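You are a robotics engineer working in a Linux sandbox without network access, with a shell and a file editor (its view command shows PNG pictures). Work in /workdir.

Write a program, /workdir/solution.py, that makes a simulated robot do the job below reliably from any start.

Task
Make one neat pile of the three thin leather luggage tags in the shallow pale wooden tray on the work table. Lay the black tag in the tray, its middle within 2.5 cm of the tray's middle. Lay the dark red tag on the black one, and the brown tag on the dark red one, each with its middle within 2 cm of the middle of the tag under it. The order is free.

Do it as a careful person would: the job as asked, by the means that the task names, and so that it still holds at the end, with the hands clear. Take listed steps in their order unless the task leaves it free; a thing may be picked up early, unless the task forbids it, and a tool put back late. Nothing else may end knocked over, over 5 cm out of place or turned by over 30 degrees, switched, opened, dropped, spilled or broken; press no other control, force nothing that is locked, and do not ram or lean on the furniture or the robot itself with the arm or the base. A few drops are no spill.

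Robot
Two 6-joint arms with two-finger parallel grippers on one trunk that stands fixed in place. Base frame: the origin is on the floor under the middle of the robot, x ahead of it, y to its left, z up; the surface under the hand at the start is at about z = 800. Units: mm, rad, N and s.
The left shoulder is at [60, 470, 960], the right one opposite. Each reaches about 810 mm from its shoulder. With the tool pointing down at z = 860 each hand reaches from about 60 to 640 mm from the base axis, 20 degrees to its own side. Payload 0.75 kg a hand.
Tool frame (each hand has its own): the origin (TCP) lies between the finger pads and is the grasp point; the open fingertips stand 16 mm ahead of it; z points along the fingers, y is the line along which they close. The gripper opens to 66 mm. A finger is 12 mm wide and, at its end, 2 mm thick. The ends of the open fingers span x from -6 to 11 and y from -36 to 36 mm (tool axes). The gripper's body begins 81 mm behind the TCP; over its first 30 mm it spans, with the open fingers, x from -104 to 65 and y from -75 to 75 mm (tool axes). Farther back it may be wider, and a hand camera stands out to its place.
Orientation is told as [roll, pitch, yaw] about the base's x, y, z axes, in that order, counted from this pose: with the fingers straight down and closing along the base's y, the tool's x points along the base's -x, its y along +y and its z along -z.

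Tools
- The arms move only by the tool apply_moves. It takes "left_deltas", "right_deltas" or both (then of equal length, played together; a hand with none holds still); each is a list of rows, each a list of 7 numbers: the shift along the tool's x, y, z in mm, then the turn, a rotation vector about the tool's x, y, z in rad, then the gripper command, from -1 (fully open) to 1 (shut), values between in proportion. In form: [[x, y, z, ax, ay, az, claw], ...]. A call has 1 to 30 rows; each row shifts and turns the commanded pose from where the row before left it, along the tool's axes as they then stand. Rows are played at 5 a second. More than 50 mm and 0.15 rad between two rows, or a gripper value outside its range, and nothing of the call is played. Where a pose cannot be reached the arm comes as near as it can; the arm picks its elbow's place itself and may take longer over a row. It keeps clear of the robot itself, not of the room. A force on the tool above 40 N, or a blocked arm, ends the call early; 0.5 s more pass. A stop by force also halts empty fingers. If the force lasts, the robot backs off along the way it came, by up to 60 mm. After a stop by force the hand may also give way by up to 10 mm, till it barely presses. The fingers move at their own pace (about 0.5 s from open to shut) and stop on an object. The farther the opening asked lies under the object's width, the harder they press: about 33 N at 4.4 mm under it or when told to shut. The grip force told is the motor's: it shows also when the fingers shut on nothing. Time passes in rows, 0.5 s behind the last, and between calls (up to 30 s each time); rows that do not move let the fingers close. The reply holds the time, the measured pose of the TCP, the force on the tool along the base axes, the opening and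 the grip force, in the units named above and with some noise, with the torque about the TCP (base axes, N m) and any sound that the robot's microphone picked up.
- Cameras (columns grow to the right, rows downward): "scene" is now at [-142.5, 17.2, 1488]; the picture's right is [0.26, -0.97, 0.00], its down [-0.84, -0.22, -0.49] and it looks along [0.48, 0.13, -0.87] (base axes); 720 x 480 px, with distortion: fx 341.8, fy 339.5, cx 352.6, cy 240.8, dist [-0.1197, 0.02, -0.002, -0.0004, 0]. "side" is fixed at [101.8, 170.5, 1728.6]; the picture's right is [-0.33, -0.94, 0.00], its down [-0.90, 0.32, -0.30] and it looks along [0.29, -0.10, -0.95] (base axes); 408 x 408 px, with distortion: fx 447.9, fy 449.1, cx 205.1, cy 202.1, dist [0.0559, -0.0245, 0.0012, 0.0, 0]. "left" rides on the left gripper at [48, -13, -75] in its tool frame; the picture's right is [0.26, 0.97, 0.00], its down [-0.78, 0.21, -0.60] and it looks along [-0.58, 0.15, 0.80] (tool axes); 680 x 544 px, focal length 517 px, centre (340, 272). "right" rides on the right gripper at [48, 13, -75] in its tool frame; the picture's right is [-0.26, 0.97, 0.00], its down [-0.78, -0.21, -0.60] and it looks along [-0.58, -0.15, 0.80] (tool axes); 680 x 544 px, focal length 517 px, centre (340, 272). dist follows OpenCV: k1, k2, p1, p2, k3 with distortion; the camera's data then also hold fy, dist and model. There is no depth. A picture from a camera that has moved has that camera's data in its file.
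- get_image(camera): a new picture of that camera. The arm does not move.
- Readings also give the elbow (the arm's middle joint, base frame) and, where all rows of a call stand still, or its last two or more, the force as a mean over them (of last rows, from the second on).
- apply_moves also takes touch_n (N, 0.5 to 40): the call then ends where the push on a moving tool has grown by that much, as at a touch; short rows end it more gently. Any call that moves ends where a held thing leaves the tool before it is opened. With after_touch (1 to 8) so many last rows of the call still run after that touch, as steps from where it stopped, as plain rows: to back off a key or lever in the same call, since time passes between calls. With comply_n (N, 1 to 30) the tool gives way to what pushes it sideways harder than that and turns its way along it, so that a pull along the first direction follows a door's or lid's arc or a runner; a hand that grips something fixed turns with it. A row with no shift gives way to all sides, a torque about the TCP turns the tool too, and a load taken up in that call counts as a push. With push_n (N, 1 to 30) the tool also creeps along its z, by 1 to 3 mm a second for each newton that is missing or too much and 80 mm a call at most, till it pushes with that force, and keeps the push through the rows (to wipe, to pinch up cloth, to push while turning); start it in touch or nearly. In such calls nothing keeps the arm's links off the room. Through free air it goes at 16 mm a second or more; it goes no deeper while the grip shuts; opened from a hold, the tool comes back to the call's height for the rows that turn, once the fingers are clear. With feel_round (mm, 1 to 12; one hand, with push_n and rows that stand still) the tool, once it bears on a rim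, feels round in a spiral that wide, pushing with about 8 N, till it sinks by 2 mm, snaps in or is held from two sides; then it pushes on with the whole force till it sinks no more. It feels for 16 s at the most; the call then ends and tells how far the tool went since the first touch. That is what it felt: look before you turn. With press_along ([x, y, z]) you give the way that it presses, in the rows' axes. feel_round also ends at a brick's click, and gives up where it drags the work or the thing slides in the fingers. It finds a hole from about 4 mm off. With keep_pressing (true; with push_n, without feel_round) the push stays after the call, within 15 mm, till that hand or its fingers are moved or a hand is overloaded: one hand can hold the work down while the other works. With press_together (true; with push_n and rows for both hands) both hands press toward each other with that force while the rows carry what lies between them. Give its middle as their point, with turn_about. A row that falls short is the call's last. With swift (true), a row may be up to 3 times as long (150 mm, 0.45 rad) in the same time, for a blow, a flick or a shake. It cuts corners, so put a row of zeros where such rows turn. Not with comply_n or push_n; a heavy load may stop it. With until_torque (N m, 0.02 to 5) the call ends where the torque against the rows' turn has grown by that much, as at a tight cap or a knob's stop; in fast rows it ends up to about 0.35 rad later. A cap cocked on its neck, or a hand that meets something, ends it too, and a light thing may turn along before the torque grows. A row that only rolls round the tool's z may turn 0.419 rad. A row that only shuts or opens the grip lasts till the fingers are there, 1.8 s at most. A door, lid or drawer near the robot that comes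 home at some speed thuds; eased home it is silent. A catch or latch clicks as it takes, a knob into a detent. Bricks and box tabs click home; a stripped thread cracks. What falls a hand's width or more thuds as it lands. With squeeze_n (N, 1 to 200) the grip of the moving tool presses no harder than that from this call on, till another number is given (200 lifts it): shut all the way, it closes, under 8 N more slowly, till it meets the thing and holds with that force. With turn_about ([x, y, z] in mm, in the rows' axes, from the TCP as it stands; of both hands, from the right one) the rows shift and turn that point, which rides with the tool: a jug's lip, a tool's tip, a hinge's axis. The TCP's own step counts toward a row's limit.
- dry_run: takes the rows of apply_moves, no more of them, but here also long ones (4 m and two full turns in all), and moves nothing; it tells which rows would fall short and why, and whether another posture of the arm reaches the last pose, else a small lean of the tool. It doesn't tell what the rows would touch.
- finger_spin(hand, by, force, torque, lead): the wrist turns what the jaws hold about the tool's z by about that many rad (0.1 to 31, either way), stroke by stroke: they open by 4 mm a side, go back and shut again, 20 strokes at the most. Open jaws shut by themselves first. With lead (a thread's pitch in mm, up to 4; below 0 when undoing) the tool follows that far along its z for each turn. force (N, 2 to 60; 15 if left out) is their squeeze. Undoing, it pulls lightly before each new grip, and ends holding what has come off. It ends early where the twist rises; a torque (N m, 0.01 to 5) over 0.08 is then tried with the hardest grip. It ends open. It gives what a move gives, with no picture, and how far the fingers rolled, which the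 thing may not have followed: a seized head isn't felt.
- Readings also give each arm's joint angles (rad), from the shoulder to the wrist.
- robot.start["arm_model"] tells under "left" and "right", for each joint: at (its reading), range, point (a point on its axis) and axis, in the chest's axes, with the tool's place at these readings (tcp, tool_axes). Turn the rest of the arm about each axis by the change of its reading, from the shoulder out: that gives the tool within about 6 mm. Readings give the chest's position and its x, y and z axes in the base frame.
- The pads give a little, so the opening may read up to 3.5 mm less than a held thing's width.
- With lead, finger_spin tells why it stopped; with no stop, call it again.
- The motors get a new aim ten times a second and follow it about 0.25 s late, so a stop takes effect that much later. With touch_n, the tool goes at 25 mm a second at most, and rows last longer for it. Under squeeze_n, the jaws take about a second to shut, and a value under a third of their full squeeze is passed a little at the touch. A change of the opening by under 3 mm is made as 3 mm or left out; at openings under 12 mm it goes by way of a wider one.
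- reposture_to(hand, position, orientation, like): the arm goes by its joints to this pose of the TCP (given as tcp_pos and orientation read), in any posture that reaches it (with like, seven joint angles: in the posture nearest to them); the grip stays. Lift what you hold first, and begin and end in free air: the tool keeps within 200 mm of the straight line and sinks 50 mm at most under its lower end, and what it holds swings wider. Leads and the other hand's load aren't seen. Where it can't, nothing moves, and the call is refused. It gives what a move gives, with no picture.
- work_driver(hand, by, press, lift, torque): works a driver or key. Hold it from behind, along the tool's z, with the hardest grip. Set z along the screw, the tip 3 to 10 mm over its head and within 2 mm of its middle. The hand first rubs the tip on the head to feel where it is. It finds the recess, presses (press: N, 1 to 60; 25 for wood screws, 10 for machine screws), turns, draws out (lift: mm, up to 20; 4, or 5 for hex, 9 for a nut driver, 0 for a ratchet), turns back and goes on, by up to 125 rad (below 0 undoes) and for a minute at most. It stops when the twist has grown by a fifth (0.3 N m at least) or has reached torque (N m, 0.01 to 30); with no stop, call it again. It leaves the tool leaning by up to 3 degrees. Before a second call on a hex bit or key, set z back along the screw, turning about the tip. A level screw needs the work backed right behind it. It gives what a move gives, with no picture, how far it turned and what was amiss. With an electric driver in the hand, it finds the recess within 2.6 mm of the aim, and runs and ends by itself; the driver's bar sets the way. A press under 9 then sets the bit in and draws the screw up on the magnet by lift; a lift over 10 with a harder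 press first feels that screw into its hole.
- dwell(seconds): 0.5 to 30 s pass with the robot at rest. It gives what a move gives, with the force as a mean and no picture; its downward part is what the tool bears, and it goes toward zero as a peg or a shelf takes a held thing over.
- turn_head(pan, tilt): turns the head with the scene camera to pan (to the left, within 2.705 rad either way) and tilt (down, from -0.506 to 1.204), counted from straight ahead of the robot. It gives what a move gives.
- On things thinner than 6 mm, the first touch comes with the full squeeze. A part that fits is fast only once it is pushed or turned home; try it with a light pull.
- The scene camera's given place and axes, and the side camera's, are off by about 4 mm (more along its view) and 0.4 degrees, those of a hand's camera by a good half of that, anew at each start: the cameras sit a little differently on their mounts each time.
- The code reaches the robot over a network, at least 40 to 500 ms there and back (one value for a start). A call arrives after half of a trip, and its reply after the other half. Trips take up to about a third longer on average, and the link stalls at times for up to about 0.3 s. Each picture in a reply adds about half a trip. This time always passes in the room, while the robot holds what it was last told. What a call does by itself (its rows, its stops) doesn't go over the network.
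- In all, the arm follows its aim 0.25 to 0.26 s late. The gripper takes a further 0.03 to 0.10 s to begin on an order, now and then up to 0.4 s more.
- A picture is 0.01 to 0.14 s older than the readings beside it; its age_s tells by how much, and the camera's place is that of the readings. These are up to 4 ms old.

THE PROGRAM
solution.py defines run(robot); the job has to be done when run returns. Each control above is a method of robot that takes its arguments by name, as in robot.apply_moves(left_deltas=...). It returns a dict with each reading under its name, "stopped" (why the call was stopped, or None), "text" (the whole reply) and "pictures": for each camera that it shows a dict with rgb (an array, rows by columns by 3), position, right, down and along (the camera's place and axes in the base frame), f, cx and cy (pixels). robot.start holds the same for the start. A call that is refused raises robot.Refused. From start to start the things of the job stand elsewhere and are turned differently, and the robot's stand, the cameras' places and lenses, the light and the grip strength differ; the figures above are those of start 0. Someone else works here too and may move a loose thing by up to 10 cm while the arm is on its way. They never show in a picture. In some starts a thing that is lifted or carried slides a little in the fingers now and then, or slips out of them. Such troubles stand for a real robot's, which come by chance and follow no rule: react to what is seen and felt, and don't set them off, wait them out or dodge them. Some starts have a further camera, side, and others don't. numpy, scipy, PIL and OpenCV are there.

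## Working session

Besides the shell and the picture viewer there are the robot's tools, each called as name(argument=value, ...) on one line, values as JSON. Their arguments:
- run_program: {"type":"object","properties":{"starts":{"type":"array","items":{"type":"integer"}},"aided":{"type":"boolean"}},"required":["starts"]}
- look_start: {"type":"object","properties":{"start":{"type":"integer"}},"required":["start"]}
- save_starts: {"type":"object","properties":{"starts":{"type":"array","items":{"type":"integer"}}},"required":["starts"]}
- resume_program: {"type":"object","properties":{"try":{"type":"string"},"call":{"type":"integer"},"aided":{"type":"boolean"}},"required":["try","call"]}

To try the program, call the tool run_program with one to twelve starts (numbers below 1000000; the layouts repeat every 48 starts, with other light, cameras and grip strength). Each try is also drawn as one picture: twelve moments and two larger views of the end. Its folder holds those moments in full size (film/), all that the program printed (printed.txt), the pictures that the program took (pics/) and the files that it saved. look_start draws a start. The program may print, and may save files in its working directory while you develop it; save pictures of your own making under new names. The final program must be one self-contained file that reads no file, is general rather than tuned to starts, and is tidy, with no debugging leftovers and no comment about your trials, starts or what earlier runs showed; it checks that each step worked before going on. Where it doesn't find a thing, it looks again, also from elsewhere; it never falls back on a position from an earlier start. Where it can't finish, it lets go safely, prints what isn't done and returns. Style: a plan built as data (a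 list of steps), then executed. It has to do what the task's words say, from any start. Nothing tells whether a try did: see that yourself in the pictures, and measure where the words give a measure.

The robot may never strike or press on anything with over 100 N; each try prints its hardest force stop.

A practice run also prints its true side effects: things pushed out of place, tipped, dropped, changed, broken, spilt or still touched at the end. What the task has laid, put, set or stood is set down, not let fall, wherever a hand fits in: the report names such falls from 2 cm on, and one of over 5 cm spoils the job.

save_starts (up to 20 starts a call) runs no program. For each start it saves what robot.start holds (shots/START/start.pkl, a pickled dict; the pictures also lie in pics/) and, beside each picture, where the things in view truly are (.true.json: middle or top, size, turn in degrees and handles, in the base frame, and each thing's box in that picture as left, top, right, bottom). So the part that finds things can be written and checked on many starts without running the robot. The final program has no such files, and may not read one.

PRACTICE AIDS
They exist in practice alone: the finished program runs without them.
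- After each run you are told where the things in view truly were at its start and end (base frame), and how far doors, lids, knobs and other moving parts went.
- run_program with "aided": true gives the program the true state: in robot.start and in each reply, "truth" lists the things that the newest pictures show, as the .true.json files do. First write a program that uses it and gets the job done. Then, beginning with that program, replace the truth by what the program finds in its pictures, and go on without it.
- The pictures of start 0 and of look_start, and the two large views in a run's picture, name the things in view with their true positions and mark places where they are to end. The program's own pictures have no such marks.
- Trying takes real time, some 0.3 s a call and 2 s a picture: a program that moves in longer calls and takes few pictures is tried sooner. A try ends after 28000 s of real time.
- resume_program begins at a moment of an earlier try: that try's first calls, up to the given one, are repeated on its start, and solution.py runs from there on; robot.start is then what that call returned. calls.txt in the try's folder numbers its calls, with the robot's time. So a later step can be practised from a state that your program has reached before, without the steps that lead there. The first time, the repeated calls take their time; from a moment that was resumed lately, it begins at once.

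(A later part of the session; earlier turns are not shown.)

View /workdir/pics/m0.png

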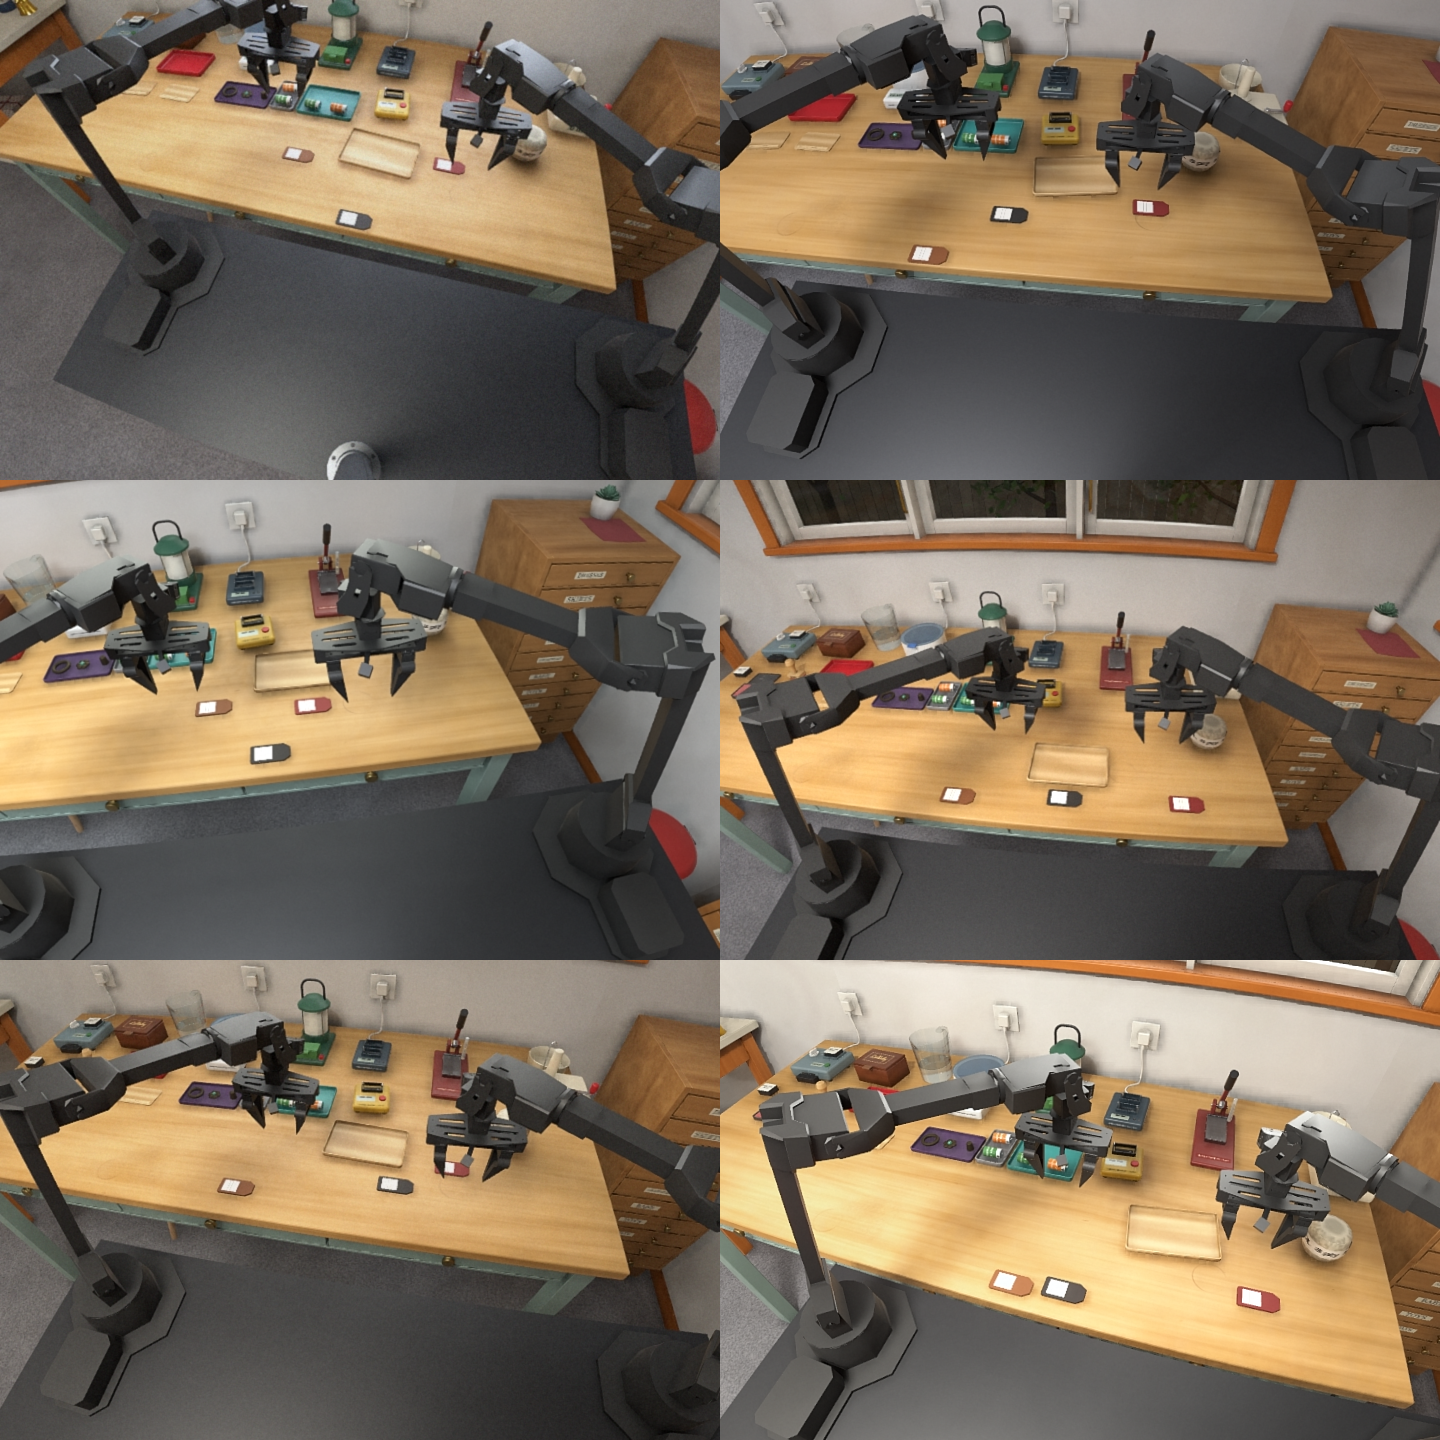

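View /workdir/pics/m12.png

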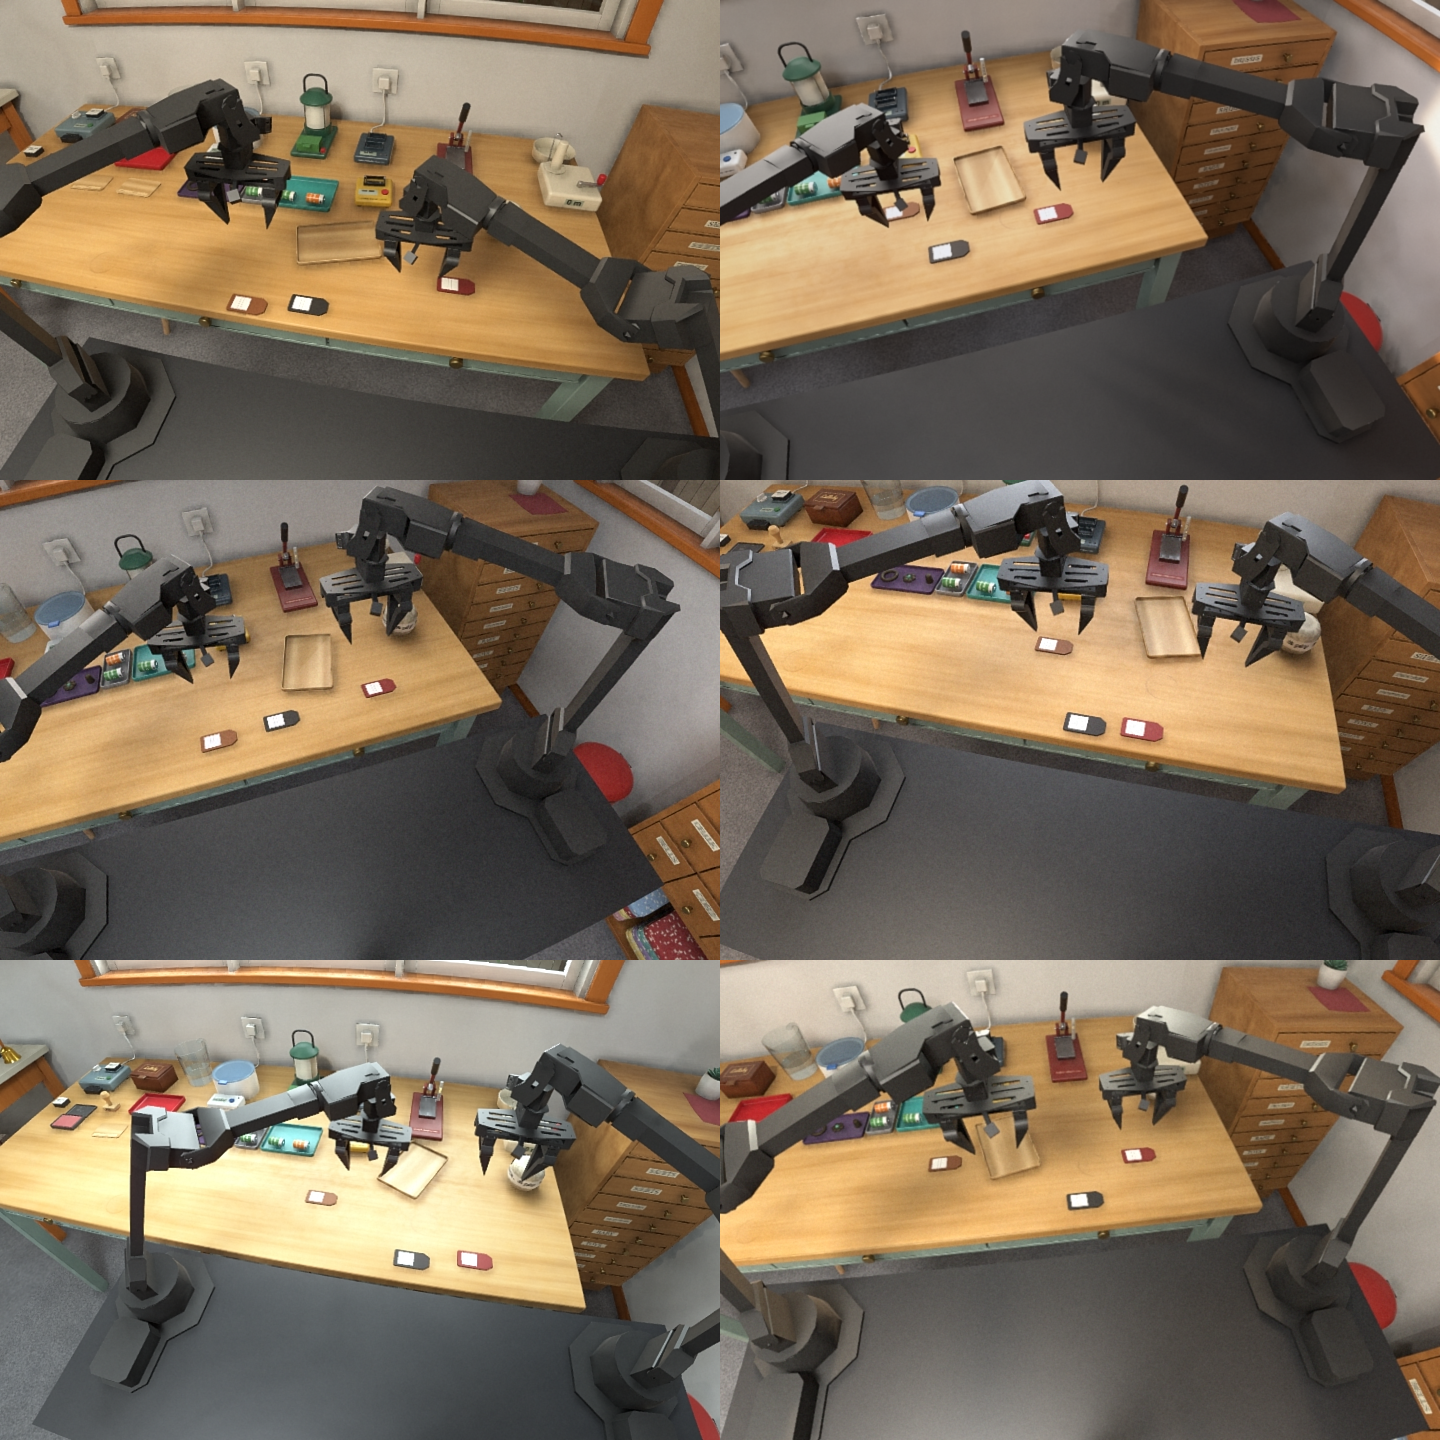

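```bash
cd /workdir; python3 -c "
from PIL import Image
W=Image.new('RGB',(1360,1360))
k=0
for n in range(1,11):
  for c in ('left','right'):
    W.paste(Image.open(f'shots/{n}/pics/000_{c}.png').resize((340,272)),((k%4)*340,(k//4)*272));k+=1
W.save('pics/h.png')
"
```

```text
(no output)
```

View /workdir/pics/h.png

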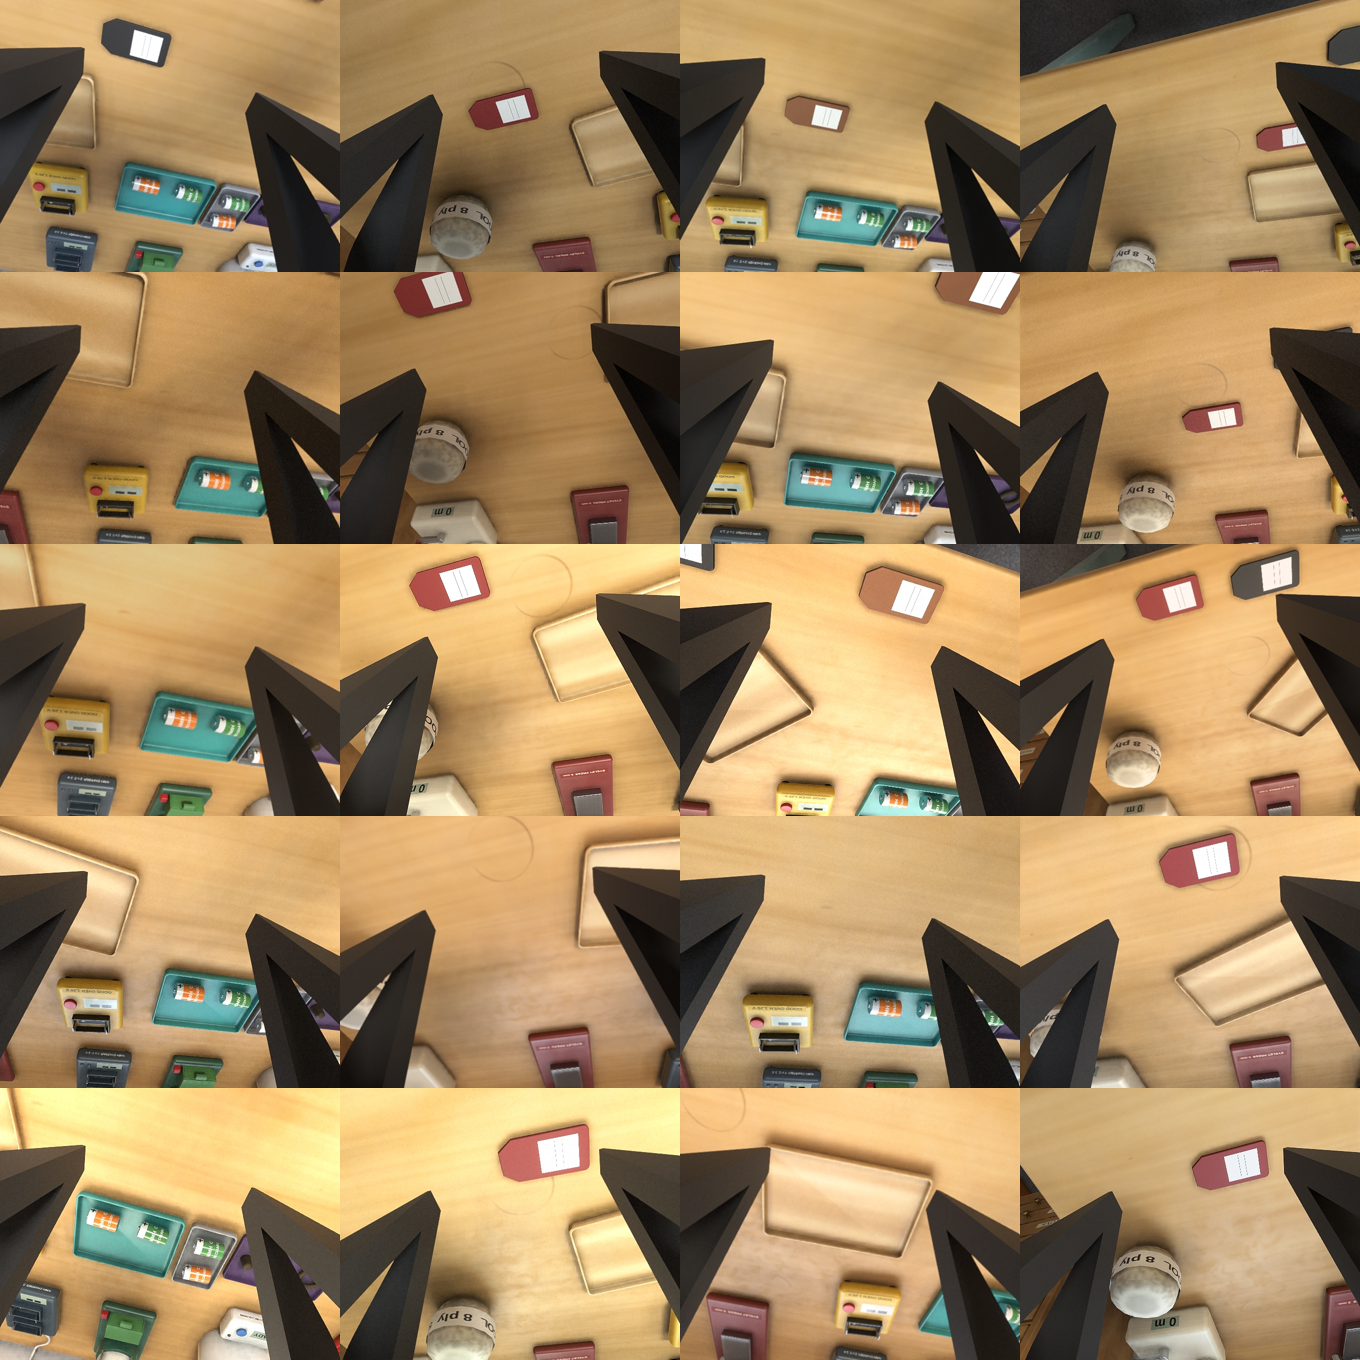

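```bash
cd /workdir; cat > solution.py <<'E'
import numpy as np, pickle
from scipy.spatial.transform import Rotation as Rot
R0=np.diag([-1.,1,-1])
def pose(r,h):
    return np.array(r[h+'_tcp_pos'],float), Rot.from_euler('xyz',r[h+'_orientation']).as_matrix()@R0
def tool(head,lean):
    return Rot.from_euler('z',head).as_matrix()@Rot.from_euler('y',-lean).as_matrix()@R0
def run(robot):
    h='left'
    cmd=list(pose(robot.start,h))
    def go(p,R,claw,step=30,extra=0,**kw):
        p0,Ra=cmd
        rv=Rot.from_matrix(Ra.T@R).as_rotvec()
        n=int(max(1,np.ceil(np.linalg.norm(p-p0)/step),np.ceil(np.linalg.norm(rv)/0.12)))
        rows=[];Rc=Ra
        for i in range(n):
            rows.append([*(Rc.T@(p-p0)/n),*(rv/n),claw]); Rc=Rc@Rot.from_rotvec(rv/n).as_matrix()
        rows+= [[0]*6+[claw]]*extra
        r=robot.apply_moves(**{h+'_deltas':[[float(x) for x in w] for w in rows]},**kw)
        cmd[:]=[p,R]
        pm,Rm=pose(r,h)
        print('t',r['t'],'cmd',p.round(1),'err',(pm-p).round(1),np.degrees(Rot.from_matrix(Rm@R.T).as_rotvec()).round(2),'F',r[h+'_wrist_force'],'gap',r[h+'_finger_gap'],r[h+'_gripper_force'],r['stopped'],list(r['pictures']),r[h+'_joint angles'])
        return r
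    tag=np.array([289,129,800.])
    R=tool(-np.pi/2,np.radians(30))
    tcp=lambda tip:tip-16*R[:,2]
    r=go(tcp(tag+[0,60,90]),R,-1); print(r['text']); print(r.keys())
    r=go(*cmd,-1)
    r=go(*cmd,-1,extra=3);print(r['text'])
    r=robot.get_image(camera='left'); print(r['text']); robot.get_image(camera='scene')
    go(tcp(tag+[0,40,50]),R,-1); robot.get_image(camera='left')
    go(tcp(tag+[0,15,35]),R,-1); robot.get_image(camera='left')
    go(tcp(tag+[0,0,30]),R,-1); robot.get_image(camera='left')
    for i in range(6):
        go(cmd[0]+[1,0,0],R,-1)
    for i in range(6):
        go(cmd[0]+[-1,0,0],R,-1)
    for i in range(16):
        r=go(cmd[0]+[0,0,-2],R,-1,extra=2)
        if i%3==0: robot.get_image(camera='left')
        if r['left_wrist_force'][2]>15: break
    robot.get_image(camera='left'); robot.get_image(camera='scene')
    r=go(*cmd,1,extra=4,squeeze_n=15); print(r['text'])
    robot.get_image(camera='left')
    r=go(cmd[0]+[0,0,40],R,1,step=10); print(r['text'])
    r=robot.get_image(camera='left'); print(r.get('truth')); robot.get_image(camera='scene')
    R=tool(np.radians(-40),np.radians(30))
    go(tcp(np.array([470,150,850.])),R,1);robot.get_image(camera='left')
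    go(tcp(np.array([516,116,850.])),R,1);robot.get_image(camera='left'); r=robot.get_image(camera='scene');print([t for t in r['truth'] if 'tag' in t['name']])
    r=go(cmd[0]+[0,0,-60],R,1,step=3,touch_n=3); print(r['text'])
    robot.get_image(camera='left')
    r=go(*cmd,1,extra=2)
    r=go(*cmd,-0.7,extra=2);robot.get_image(camera='left')
    r=go(cmd[0]+[0,0,60],R,-0.7,step=10);robot.get_image(camera='left');robot.get_image(camera='scene')
    print(robot.dry_run(left_deltas=[[0,0,0,0,0,3.0,-1],[-400,0,0,0,0,0,-1]]))
E
```

```text
(no output)
```

run_program(starts=[0], aided=true)

```text
start 0: the program ran to its end; ended at 68 s after 66 calls; force stops 0; side effects: none; picture: runs/002_start0/film.png
truly, at the start (base frame, mm): leather luggage tag middle [289.0, 129.0, 802.0], turned 180.0 degrees; leather tag tray middle [516.0, 116.0, 806.0], turned -95.0 degrees; leather luggage tag middle [518.0, -72.0, 802.0], turned 180.0 degrees; leather luggage tag middle [455.0, 328.0, 802.0], turned 180.0 degrees; rechargeable battery middle [650.0, 350.0, 817.0], turned -96.0 degrees; rechargeable battery middle [650.0, 270.0, 817.0], turned -92.0 degrees; work table right drawer middle [472.0, -125.0, 694.0], slid to 0.0 (shut 0.0, open 323.0); rechargeable battery middle [650.0, 443.0, 817.0], turned -88.0 degrees; battery tray middle [680.0, 310.0, 808.0], turned -90.0 degrees; wool ball middle [630.0, -268.0, 839.0], turned -150.0 degrees; work table middle drawer middle [472.0, 450.0, 694.0], slid to 0.0 (shut 0.0, open 323.0); spare battery dish middle [680.0, 443.0, 808.0], turned -90.0 degrees; thimble middle [660.0, 515.0, 815.0], turned -90.0 degrees; rechargeable battery middle [710.0, 443.0, 817.0], turned -84.0 degrees; battery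 tester test button middle [695.0, 88.0, 830.0], slid to -0.0 (shut 0.0, open 3.0); battery tester middle [710.0, 120.0, 822.0], turned -84.0 degrees
truly, at the end (base frame, mm): leather luggage tag middle [284.0, 130.0, 803.0], turned 180.0 degrees; leather tag tray middle [516.0, 116.0, 806.0], turned -95.0 degrees; leather luggage tag middle [518.0, -72.0, 802.0], turned 180.0 degrees; leather luggage tag middle [455.0, 328.0, 802.0], turned 180.0 degrees; battery tester test button middle [695.0, 88.0, 830.0], slid to -0.0 (shut 0.0, open 3.0); battery tester middle [710.0, 120.0, 822.0], turned -84.0 degrees; rechargeable battery middle [650.0, 270.0, 817.0], turned -92.0 degrees; battery tray middle [680.0, 310.0, 808.0], turned -90.0 degrees; rechargeable battery middle [650.0, 350.0, 817.0], turned -96.0 degrees; work table right drawer middle [472.0, -125.0, 694.0], slid to 0.0 (shut 0.0, open 323.0); rechargeable battery middle [650.0, 443.0, 817.0], turned -88.0 degrees; wool ball middle [630.0, -268.0, 839.0], turned -150.0 degrees; spare battery dish middle [680.0, 443.0, 808.0], turned -90.0 degrees; work table middle drawer middle [472.0, 450.0, 694.0], slid to 0.0 (shut 0.0, open 323.0); camping lantern switch middle [875.0, 303.0, 827.0], slid to 0.0 (shut 0.0, open 24.0); battery charger middle [928.0, 150.0, 825.0], turned -90.0 degrees
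truly, parts that move: work table right drawer slides from 0 (shut) to 323 (open) mm: 0 at the start, 0 to 0 on the way, 0 at the end; work table middle drawer slides from 0 (shut) to 323 (open) mm: 0 at the start, 0 to 0 on the way, 0 at the end; battery tester test button slides from 0 (shut) to 3 (open) mm: -0 at the start, -0 to -0 on the way, -0 at the end; camping lantern switch slides from 0 (shut) to 24 (open) mm: 0 at the start, 0 to 0 on the way, 0 at the end; battery tester bay contact spring slides from 0 (shut) to 3 (open) mm: -0 at the start, -0 to -0 on the way, -0 at the end
.0, 130.0, 803.0], 'size': [44.0, 84.0, 5.0], 'yaw': 180.0, 'tilt': 0, 'foot_top_z': [800.0, 805.0]}, {'name': 'leather tag tray', 'centre': [516.0, 116.0, 806.0], 'size': [200.0, 130.0, 12.0], 'yaw': -95.0, 'tilt': 0, 'foot_top_z': [800.0, 812.0]}, {'name': 'leather luggage tag', 'centre': [518.0, -72.0, 802.0], 'size': [44.0, 84.0, 5.0], 'yaw': 180.0, 'tilt': 0, 'foot_top_z': [800.0, 805.0]}, {'name': 'leather luggage tag', 'centre': [455.0, 328.0, 802.0], 'size': [44.0, 84.0, 5.0], 'yaw': 180.0, 'tilt': 0, 'foot_top_z': [800.0, 805.0]}, {'name': 'battery tester test button', 'centre': [695.0, 88.0, 830.0], 'handles': [[695.0, 88.0, 833.0]], 'moves': 'slides', 'axis': [0.0, 0.0, -1.0], 'now': -0.0, 'shut_open': [0.0, 3.0]}, {'name': 'battery tester', 'centre': [710.0, 120.0, 822.0], 'size': [100.0, 110.0, 45.0], 'yaw': -84.0, 'tilt': 0, 'foot_top_z': [800.0, 845.0]}, {'name': 'rechargeable battery', 'centre': [650.0, 270.0, 817.0], 'size': [49.0, 25.0, 25.0], 'yaw': -92.0, 'tilt': 0, 'foot_top_z': [804.0, 829.0]}, {'name': 'battery tray', 'centre': [680.0, 310.0, 808.0], 'size': [170.0, 130.0, 16.0], 'yaw': -90.0, 'tilt': 0, 'foot_top_z': [800.0, 816.0]}, {'name': 'rechargeable battery',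 'centre': [650.0, 350.0, 817.0], 'size': [49.0, 25.0, 25.0], 'yaw': -96.0, 'tilt': 0, 'foot_top_z': [804.0, 829.0]}, {'name': 'work table right drawer', 'centre': [472.0, -125.0, 694.0], 'handles': [[278.0, -125.0, 716.0]], 'moves': 'slides', 'axis': [-1.0, 0.0, 0.0], 'now': 0.0, 'shut_open': [0.0, 323.0]}, {'name': 'rechargeable battery', 'centre': [650.0, 443.0, 817.0], 'size': [49.0, 25.0, 25.0], 'yaw': -88.0, 'tilt': 0, 'foot_top_z': [804.0, 829.0]}, {'name': 'wool ball', 'centre': [630.0, -268.0, 839.0], 'size': [93.0, 93.0, 78.0], 'yaw': -150.0, 'tilt': 0, 'foot_top_z': [800.0, 878.0]}, {'name': 'spare battery dish', 'centre': [680.0, 443.0, 808.0], 'size': [76.0, 130.0, 16.0], 'yaw': -90.0, 'tilt': 0, 'foot_top_z': [800.0, 816.0]}, {'name': 'work table middle drawer', 'centre': [472.0, 450.0, 694.0], 'handles': [[278.0, 450.0, 716.0]], 'moves': 'slides', 'axis': [-1.0, 0.0, 0.0], 'now': 0.0, 'shut_open': [0.0, 323.0]}, {'name': 'camping lantern switch', 'centre': [875.0, 303.0, 827.0], 'handles': [[875.0, 303.0, 828.0]], 'moves': 'slides', 'axis': [1.0, 0.0, 0.0], 'now': 0.0, 'shut_open': [0.0, 24.0]}, {'name': 'battery charger', 'centre': [928.0, 150.0, 825.0], 'size': [110.0, 145.0, 51.0], 'yaw': -90.0, 'tilt': 0, 'foot_top_z': [800.0, 851.0]}], 'pictures': {}}
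```

```bash
cd /workdir; ls runs runs/002_start0 runs/002_start0/pics | head -70 | tr '\n' ' '; grep -v '^right_\|^chest\|^head' runs/002_start0/printed.txt | cut -c1-260; tail -1 runs/002_start0/printed.txt | cut -c1-900; head -5 runs/002_start0/calls.txt
```

```text
runs: 002_start0  runs/002_start0: calls.txt film film.png pics printed.txt solution.py  runs/002_start0/pics: 000_left.json 000_left.png 000_right.json 000_right.png 000_scene.json 000_scene.png 000_side.json 000_side.png 005_left.json 005_left.png 006_scene.json 006_scene.png 008_left.json 008_left.png 010_left.json 010_left.png 012_left.json 012_left.png 029_left.json 029_left.png 033_left.json 033_left.png 038_left.json 038_left.png 043_left.json 043_left.png 048_left.json 048_left.png 052_left.json 052_left.png 053_left.json 053_left.png 054_scene.json 054_scene.png 057_left.json 057_left.png 059_left.json 059_left.png 060_scene.json 060_scene.png 062_left.json 062_left.png 064_left.json 064_left.png 065_scene.json 065_scene.png 067_left.json 067_left.png 071_left.json 071_left.png 073_left.json 073_left.png 074_scene.json 074_scene.png t 3.5 cmd [289.  197.  903.9] err [3.1 0.3 5.6] [-0.2  -0.94  0.25] F [1.4, 0.6, 7.4] gap 66.0 0.0 None [] [0.646, -0.044, 0.0, 2.258, 0.661, 0.689, -1.395]
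t: 3.5
left_tcp_pos: [292.1, 197.3, 909.5]
left_orientation: [0.019, -0.527, -1.576]
left_wrist_force: [1.4, 0.6, 7.4]
left_ft_torque: [0.13, 0.23, -0.21]
left_finger_gap: 66.0
left_gripper_force: 0.0
left_joint angles: [0.646, -0.044, 0.0, 2.258, 0.661, 0.689, -1.395]
left_elbow: [97.2, 441.9, 1261.9]
left joints allow a turn about the tool's z of: [1.571, -4.363]
dict_keys(['stopped', 'text', 't', 'left_tcp_pos', 'left_orientation', 'left_wrist_force', 'left_ft_torque', 'left_finger_gap', 'left_gripper_force', 'left_joint angles', 'left_elbow', 'right_tcp_pos', 'right_orientation', 'right_wrist_force', 'right_ft_torque
t 4.5 cmd [289.  197.  903.9] err [ 2.6 -0.1  5.2] [-0.2  -0.84  0.25] F [1.8, 0.8, 6.6] gap 66.0 0.1 None [] [0.648, -0.044, 0.0, 2.26, 0.665, 0.688, -1.396]
t 6.0 cmd [289.  197.  903.9] err [2.4 0.  4.9] [-0.2  -0.84  0.25] F [0.0, 1.3, 6.4] gap 66.0 0.0 None [] [0.648, -0.042, 0.0, 2.26, 0.665, 0.688, -1.396]
t: 6.0
left_tcp_pos: [291.4, 197.0, 908.8]
left_orientation: [0.017, -0.527, -1.575]
left_wrist_force: [0.0, 1.3, 6.4]
left_mean force: [1.3, 1.01, 6.58]
left_ft_torque: [0.16, 0.23, -0.21]
left_finger_gap: 66.0
left_gripper_force: 0.0
left_joint angles: [0.648, -0.042, 0.0, 2.26, 0.665, 0.688, -1.396]
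left_elbow: [97.2, 441.9, 1261.9]
left joints allow a turn about the tool's z of: [1.571, -4.363]
taken
t 7.7 cmd [289.  177.  863.9] err [ 0.9 -0.2  6.3] [-0.2  -0.84  0.08] F [0.3, 1.6, 5.5] gap 66.0 0.0 None [] [0.703, 0.084, 0.0, 2.267, 0.778, 0.56, -1.494]
t 8.9 cmd [289.  152.  848.9] err [-1.4  3.1  4.2] [ 0.32 -0.5  -0.24] F [-6.7, 9.3, 4.2] gap 66.0 0.1 None [] [0.763, 0.166, 0.0, 2.225, 0.806, 0.511, -1.482]
t 10.2 cmd [289.  137.  843.9] err [-1.3  4.3  2.3] [ 0.32 -0.5  -0.13] F [-7.1, 9.1, 4.7] gap 66.0 0.0 None [] [0.794, 0.208, 0.0, 2.192, 0.813, 0.49, -1.464]
t 11.4 cmd [290.  137.  843.9] err [-1.1  2.1  1.6] [ 0.32 -0.6  -0.19] F [-8.8, 8.6, 3.4] gap 66.0 0.1 None [] [0.796, 0.215, 0.0, 2.185, 0.813, 0.489, -1.464]
t 12.3 cmd [291.  137.  843.9] err [-0.8  1.   2.8] [ 0.2  -0.7  -0.07] F [-9.2, 8.1, 2.0] gap 66.0 0.1 None [] [0.796, 0.215, 0.0, 2.18, 0.812, 0.489, -1.461]
t 13.2 cmd [292.  137.  843.9] err [-0.7  0.8  2.9] [ 0.2  -0.7  -0.07] F [-9.7, 8.0, 3.0] gap 66.0 0.0 None [] [0.792, 0.218, 0.0, 2.176, 0.81, 0.49, -1.461]
t 14.2 cmd [293.  137.  843.9] err [-0.5  0.8  2.9] [ 0.2  -0.7  -0.07] F [-9.5, 7.4, 2.3] gap 66.0 0.1 None [] [0.791, 0.22, 0.0, 2.175, 0.808, 0.492, -1.461]
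t 15.1 cmd [294.  137.  843.9] err [-1.1  1.7  2.8] [ 0.32 -0.6  -0.07] F [-8.7, 6.4, 0.4] gap 66.0 0.0 None [] [0.787, 0.22, 0.0, 2.173, 0.805, 0.496, -1.459]
t 16.0 cmd [295.  137.  843.9] err [-1.1  1.8  3.3] [ 0.2  -0.6   0.04] F [-9.7, 7.7, 1.8] gap 66.0 0.0 None [] [0.785, 0.22, 0.0, 2.171, 0.805, 0.497, -1.457]
t 16.9 cmd [294.  137.  843.9] err [0.4 1.1 2.4] [ 0.2  -0.55  0.02] F [-6.1, 6.2, 5.4] gap 66.0 0.0 None [] [0.785, 0.223, 0.0, 2.168, 0.806, 0.497, -1.459]
t 17.8 cmd [293.  137.  843.9] err [1.5 1.  2.4] [ 0.2  -0.55  0.02] F [0.1, 1.9, 4.0] gap 66.0 0.0 None [] [0.785, 0.223, 0.0, 2.168, 0.806, 0.497, -1.459]
t 18.8 cmd [292.  137.  843.9] err [2.6 0.5 2.8] [ 0.09 -0.6   0.1 ] F [0.9, 1.7, 5.2] gap 66.0 0.1 None [] [0.787, 0.223, 0.0, 2.168, 0.81, 0.496, -1.461]
t 19.7 cmd [291.  137.  843.9] err [ 2.8 -0.1  2.6] [ 0.09 -0.7   0.1 ] F [4.1, -1.4, 4.0] gap 66.0 0.1 None [] [0.789, 0.223, 0.0, 2.169, 0.812, 0.492, -1.461]
t 20.6 cmd [290.  137.  843.9] err [ 3.  -0.7  2.3] [ 0.09 -0.7  -0.01] F [4.5, -1.9, 4.6] gap 66.0 0.1 None [] [0.792, 0.223, 0.0, 2.169, 0.812, 0.49, -1.461]
t 21.7 cmd [289.  137.  843.9] err [ 2.9 -0.4  1.7] [ 0.2  -0.6  -0.07] F [5.2, -2.0, 2.7] gap 66.0 0.2 None [] [0.794, 0.223, 0.0, 2.173, 0.812, 0.49, -1.461]
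t 23.0 cmd [289.  137.  841.9] err [ 3.1 -0.9  3.7] [-0.02 -0.69  0.22] F [3.5, -1.8, 4.2] gap 66.0 0.0 None [] [0.794, 0.223, 0.0, 2.173, 0.819, 0.487, -1.463]
t 24.6 cmd [289.  137.  839.9] err [ 2.9 -0.9  5.5] [-0.2  -0.84  0.08] F [1.7, -0.9, 5.0] gap 66.0 0.1 None [] [0.794, 0.223, 0.0, 2.176, 0.829, 0.482, -1.477]
t 25.9 cmd [289.  137.  837.9] err [ 3.  -1.6  5.7] [-0.2  -0.94  0.02] F [1.7, -0.9, 5.9] gap 66.0 0.0 None [] [0.796, 0.229, 0.0, 2.176, 0.84, 0.475, -1.487]
t 27.2 cmd [289.  137.  835.9] err [ 2.7 -1.7  5.5] [-0.08 -0.89  0.1 ] F [0.2, 0.7, 5.9] gap 66.0 0.0 None [] [0.798, 0.234, 0.0, 2.178, 0.845, 0.473, -1.494]
t 28.9 cmd [289.  137.  833.9] err [ 2.4 -1.4  6.1] [-0.2  -0.84  0.19] F [3.5, -0.4, 5.9] gap 66.0 0.0 None [] [0.798, 0.237, 0.0, 2.182, 0.855, 0.468, -1.503]
t 30.2 cmd [289.  137.  831.9] err [ 2.1 -1.5  6.3] [-0.2  -0.89  0.1 ] F [0.5, 0.1, 6.5] gap 66.0 0.0 None [] [0.798, 0.243, 0.0, 2.182, 0.866, 0.464, -1.515]
t 31.6 cmd [289.  137.  829.9] err [ 1.7 -1.3  5.9] [-0.2  -0.89 -0.01] F [2.5, -0.6, 6.3] gap 66.0 0.1 None [] [0.798, 0.248, 0.0, 2.185, 0.88, 0.459, -1.531]
t 33.3 cmd [289.  137.  827.9] err [ 1.4 -0.8  5.3] [-0.03 -0.79 -0.01] F [-1.2, 3.1, 5.9] gap 66.0 0.0 None [] [0.798, 0.255, 0.0, 2.185, 0.885, 0.457, -1.539]
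t 34.6 cmd [289.  137.  825.9] err [ 2.  -1.3  5.6] [-0.2  -0.89 -0.01] F [-0.6, 0.3, 4.3] gap 66.0 0.1 None [] [0.798, 0.262, 0.0, 2.185, 0.901, 0.45, -1.555]
t 36.0 cmd [289.  137.  823.9] err [ 1.8 -1.4  6.4] [-0.08 -0.79 -0.07] F [-0.7, 0.6, 6.1] gap 66.0 0.0 None [] [0.798, 0.264, 0.0, 2.185, 0.904, 0.45, -1.559]
t 37.6 cmd [289.  137.  821.9] err [ 2.3 -1.4  6.4] [-0.2  -0.89 -0.01] F [0.7, -0.5, 6.0] gap 66.0 0.0 None [] [0.798, 0.271, 0.0, 2.187, 0.916, 0.445, -1.573]
t 38.9 cmd [289.  137.  819.9] err [ 1.9 -1.6  4.7] [-0.08 -0.79 -0.13] F [-1.8, 2.2, 5.4] gap 66.0 0.0 None [] [0.798, 0.281, 0.0, 2.187, 0.93, 0.442, -1.59]
t 40.3 cmd [289.  137.  817.9] err [ 2.1 -1.9  5.6] [-0.08 -0.79 -0.13] F [0.5, 0.3, 5.6] gap 66.0 0.0 None [] [0.798, 0.284, 0.0, 2.187, 0.941, 0.438, -1.6]
t 41.9 cmd [289.  137.  815.9] err [ 2.  -1.7  5.3] [-0.2  -0.79 -0.12] F [-0.8, 0.6, 5.3] gap 66.0 0.1 None [] [0.798, 0.291, 0.0, 2.187, 0.953, 0.435, -1.614]
t 43.2 cmd [289.  137.  813.9] err [ 2.3 -1.9  6.9] [-0.2  -0.79 -0.07] F [-1.8, 2.6, 8.6] gap 66.0 0.0 None [] [0.796, 0.291, 0.0, 2.189, 0.96, 0.433, -1.621]
t 44.5 cmd [289.  137.  811.9] err [ 2.8 -2.1  8.5] [-0.49 -0.94  0.08] F [-2.3, 3.0, 11.6] gap 65.5 0.0 None [] [0.796, 0.293, 0.0, 2.19, 0.976, 0.429, -1.637]
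t 52.0 cmd [289.  137.  811.9] err [ 4.1 -1.6  8.7] [-0.5  -1.43 -0.44] F [-2.5, 2.7, 9.2] gap 56.6 12.1 None [] [0.794, 0.293, 0.0, 2.19, 0.977, 0.426, -1.651]
t: 52.0
left_tcp_pos: [293.1, 135.4, 820.6]
left_orientation: [0.029, -0.532, -1.593]
left_wrist_force: [-2.5, 2.7, 9.2]
left_mean force: [-2.46, 2.7, 8.36]
left_ft_torque: [0.01, -0.5, 0.15]
left_finger_gap: 56.6
left_gripper_force: 12.1
left_joint angles: [0.794, 0.293, 0.0, 2.19, 0.977, 0.426, -1.651]
left_elbow: [160.9, 366.9, 1230.1]
left joints allow a turn about the tool's z of: [1.396, -4.712]
t 54.2 cmd [289.  137.  851.9] err [ -3.2   4.4 -10.8] [ 1.52  0.8  -0.17] F [0.9, -2.2, -8.6] gap 25.8 0.0 None [] [0.796, 0.225, 0.0, 2.18, 0.784, 0.508, -1.426]
t: 54.2
left_tcp_pos: [285.8, 141.4, 841.1]
left_orientation: [-0.016, -0.497, -1.566]
left_wrist_force: [0.9, -2.2, -8.6]
left_ft_torque: [0.02, 0.03, -0.02]
left_finger_gap: 25.8
left_gripper_force: 0.0
left_joint angles: [0.796, 0.225, 0.0, 2.18, 0.784, 0.508, -1.426]
left_elbow: [147.8, 380.9, 1239.2]
left joints allow a turn about the tool's z of: [1.571, -4.363]
[{'name': 'leather luggage tag', 'centre': [284.0, 130.0, 803.0], 'size': [44.0, 84.0, 5.0], 'yaw': 180.0, 'tilt': 0, 'foot_top_z': [800.0, 805.0]}, {'name': 'leather tag tray', 'centre': [516.0, 116.0, 806.0], 'size': [200.0, 130.0, 12.0], 'yaw': -95.0, 'tilt
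t 57.2 cmd [463.9 155.1 863.9] err [-5.7 -0.8  5.4] [-0.05 -0.21 -0.45] F [-11.8, 8.4, 0.6] gap 0.0 25.9 None [] [0.661, 0.374, 0.0, 1.824, 0.052, 0.421, -0.089]
t 58.9 cmd [509.9 121.1 863.9] err [-4.   2.5  6. ] [-0.01 -0.24 -0.25] F [-13.5, 9.3, 1.7] gap 0.0 25.5 None [] [0.653, 0.527, 0.0, 1.553, 0.042, 0.534, -0.08]
[{'name': 'leather luggage tag', 'centre': [284.0, 130.0, 803.0], 'size': [44.0, 84.0, 5.0], 'yaw': 180.0, 'tilt': 0, 'foot_top_z': [800.0, 805.0]}, {'name': 'leather tag tray', 'centre': [516.0, 116.0, 806.0], 'size': [200.0, 130.0, 12.0], 'yaw': -95.0, 'tilt
t 61.6 cmd [509.9 121.1 803.9] err [-3.3  2.3 51.1] [ 0.62  0.5  -0.19] F [-7.9, 6.1, -2.8] gap 0.0 26.0 stopped in row 6 (left hand): the force on the tool changed by as much as was asked; the commanded pose now lies on the row's line, as far along as the too
t: 61.6
left_tcp_pos: [506.6, 123.4, 855.0]
left_orientation: [0.003, -0.51, -0.703]
left_wrist_force: [-7.9, 6.1, -2.8]
left_ft_torque: [-0.19, -0.28, 0.03]
left_finger_gap: 0.0
left_gripper_force: 26.0
left_joint angles: [0.653, 0.56, 0.0, 1.546, 0.042, 0.527, -0.082]
left_elbow: [227.1, 343.0, 1182.0]
left joints allow a turn about the tool's z of: [2.967, -3.142]
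stopped in row 6 (left hand): the force on the tool changed by as much as was asked; the commanded pose now lies on the row's line, as far along as the tool got
t 63.2 cmd [509.9 121.1 803.9] err [-2.6  1.5 52.1] [ 0.62  0.42 -0.17] F [-8.2, 5.8, -2.2] gap 0.0 26.1 None [] [0.653, 0.56, 0.0, 1.543, 0.042, 0.529, -0.082]
t 65.0 cmd [509.9 121.1 803.9] err [-2.4  1.  52.6] [ 0.39  0.46 -0.22] F [-8.6, 5.2, -2.1] gap 55.7 0.0 None [] [0.653, 0.56, 0.0, 1.541, 0.047, 0.529, -0.084]
t 67.2 cmd [509.9 121.1 863.9] err [-3.5  1.7 37. ] [ 1.35  1.76 -0.33] F [-0.2, 0.0, -8.6] gap 55.7 0.0 None [] [0.651, 0.501, 0.0, 1.47, 0.042, 0.688, -0.079]
{'stopped': None, 'text': "left hand would fall short: row 2 (row 2: the arm can't take that pose from this posture; short by 167.0 mm and 0.0 rad; no clear posture reaches the last pose from here)", 'left hand would fall short': "row 2 (row 2: the arm can't t
{'stopped': None, 'text': "left hand would fall short: row 2 (row 2: the arm can't take that pose from this posture; short by 167.0 mm and 0.0 rad; no clear posture reaches the last pose from here)", 'left hand would fall short': "row 2 (row 2: the arm can't take that pose from this posture; short by 167.0 mm and 0.0 rad; no clear posture reaches the last pose from here)", 'truth': [{'name': 'leather luggage tag', 'centre': [284.0, 130.0, 803.0], 'size': [44.0, 84.0, 5.0], 'yaw': 180.0, 'tilt': 0, 'foot_top_z': [800.0, 805.0]}, {'name': 'leather tag tray', 'centre': [516.0, 116.0, 806.0], 'size': [200.0, 130.0, 12.0], 'yaw': -95.0, 'tilt': 0, 'foot_top_z': [800.0, 812.0]}, {'name': 'leather luggage tag', 'centre': [518.0, -72.0, 802.0], 'size': [44.0, 84.0, 5.0], 'yaw': 180.0, 'tilt': 0, 'foot_top_z': [800.0, 805.0]}, {'name': 'leather luggage tag', 'centre': [455.0, 328.0, 802.0], 'size
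1 3.5 s apply_moves
2 4.5 s apply_moves
3 6.0 s apply_moves
4 6.2 s get_image
5 6.5 s get_image
```

View /workdir/runs/002_start0/film.png

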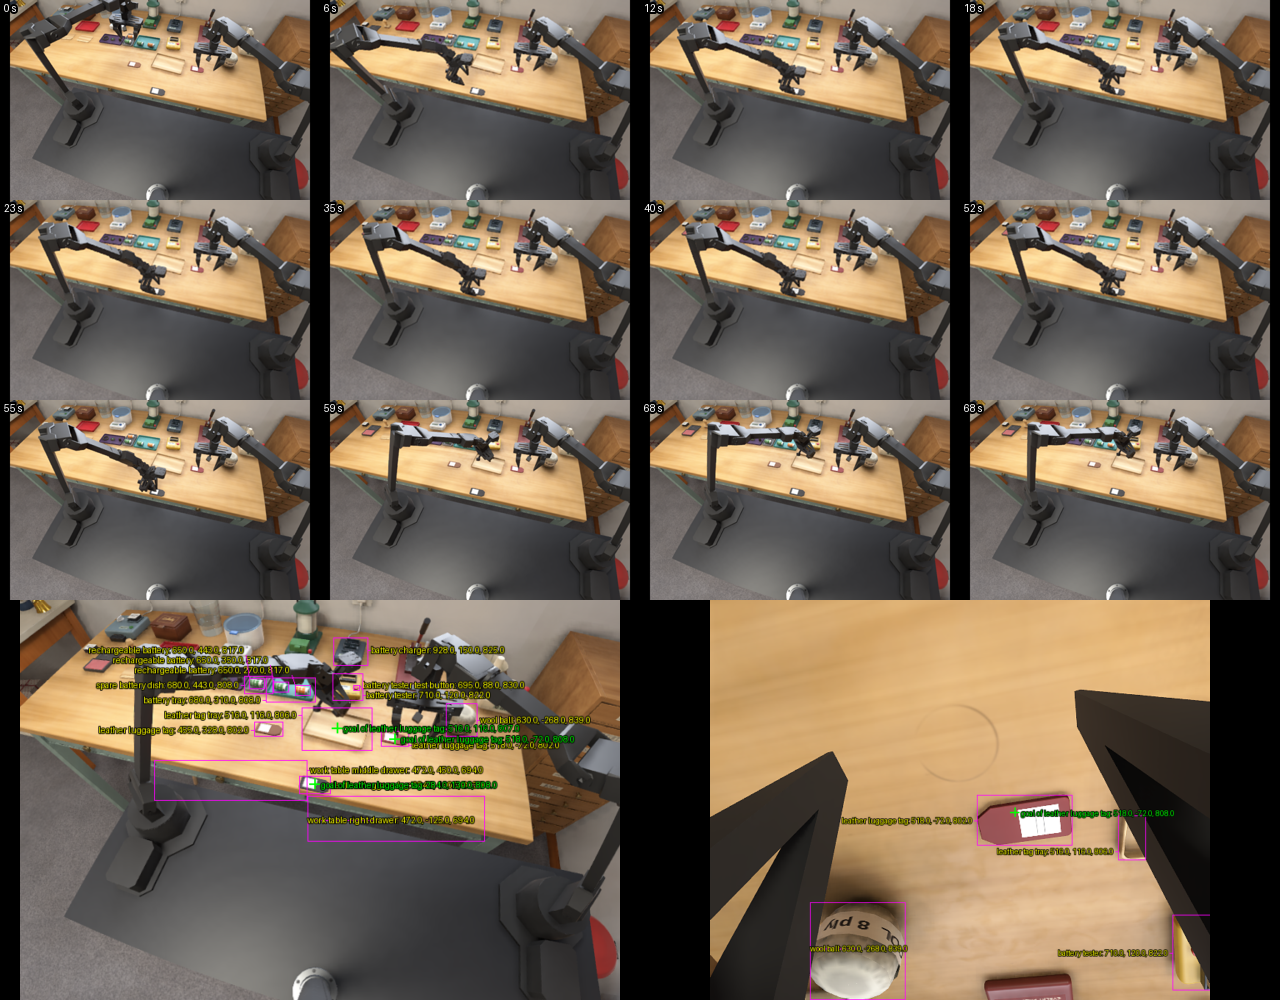

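```bash
cd /workdir; cat > mont.py <<'E'
import sys
from PIL import Image, ImageDraw
def mont(files,out,cols=3,w=453):
    ims=[Image.open(f).convert('RGB') if isinstance(f,str) else Image.fromarray(f) for f in files]
    h=max(int(i.height*w/i.width) for i in ims)
    W=Image.new('RGB',(cols*w,h*((len(ims)+cols-1)//cols)))
    for k,(i,f) in enumerate(zip(ims,files)):
        i=i.resize((w,int(i.height*w/i.width)),Image.LANCZOS)
        if isinstance(f,str): ImageDraw.Draw(i).text((3,3),f.split('/')[-1],fill=(0,255,255))
        W.paste(i,((k%cols)*w,(k//cols)*h))
    W.save(out)
if __name__=='__main__':
    mont(sys.argv[3:],'pics/v.png',int(sys.argv[1]),int(sys.argv[2]))
E
P=runs/002_start0/pics; python3 mont.py 3 453 $P/{005,008,010,012,053,057,059,062,064}_left.png
```

```text
(no output)
```

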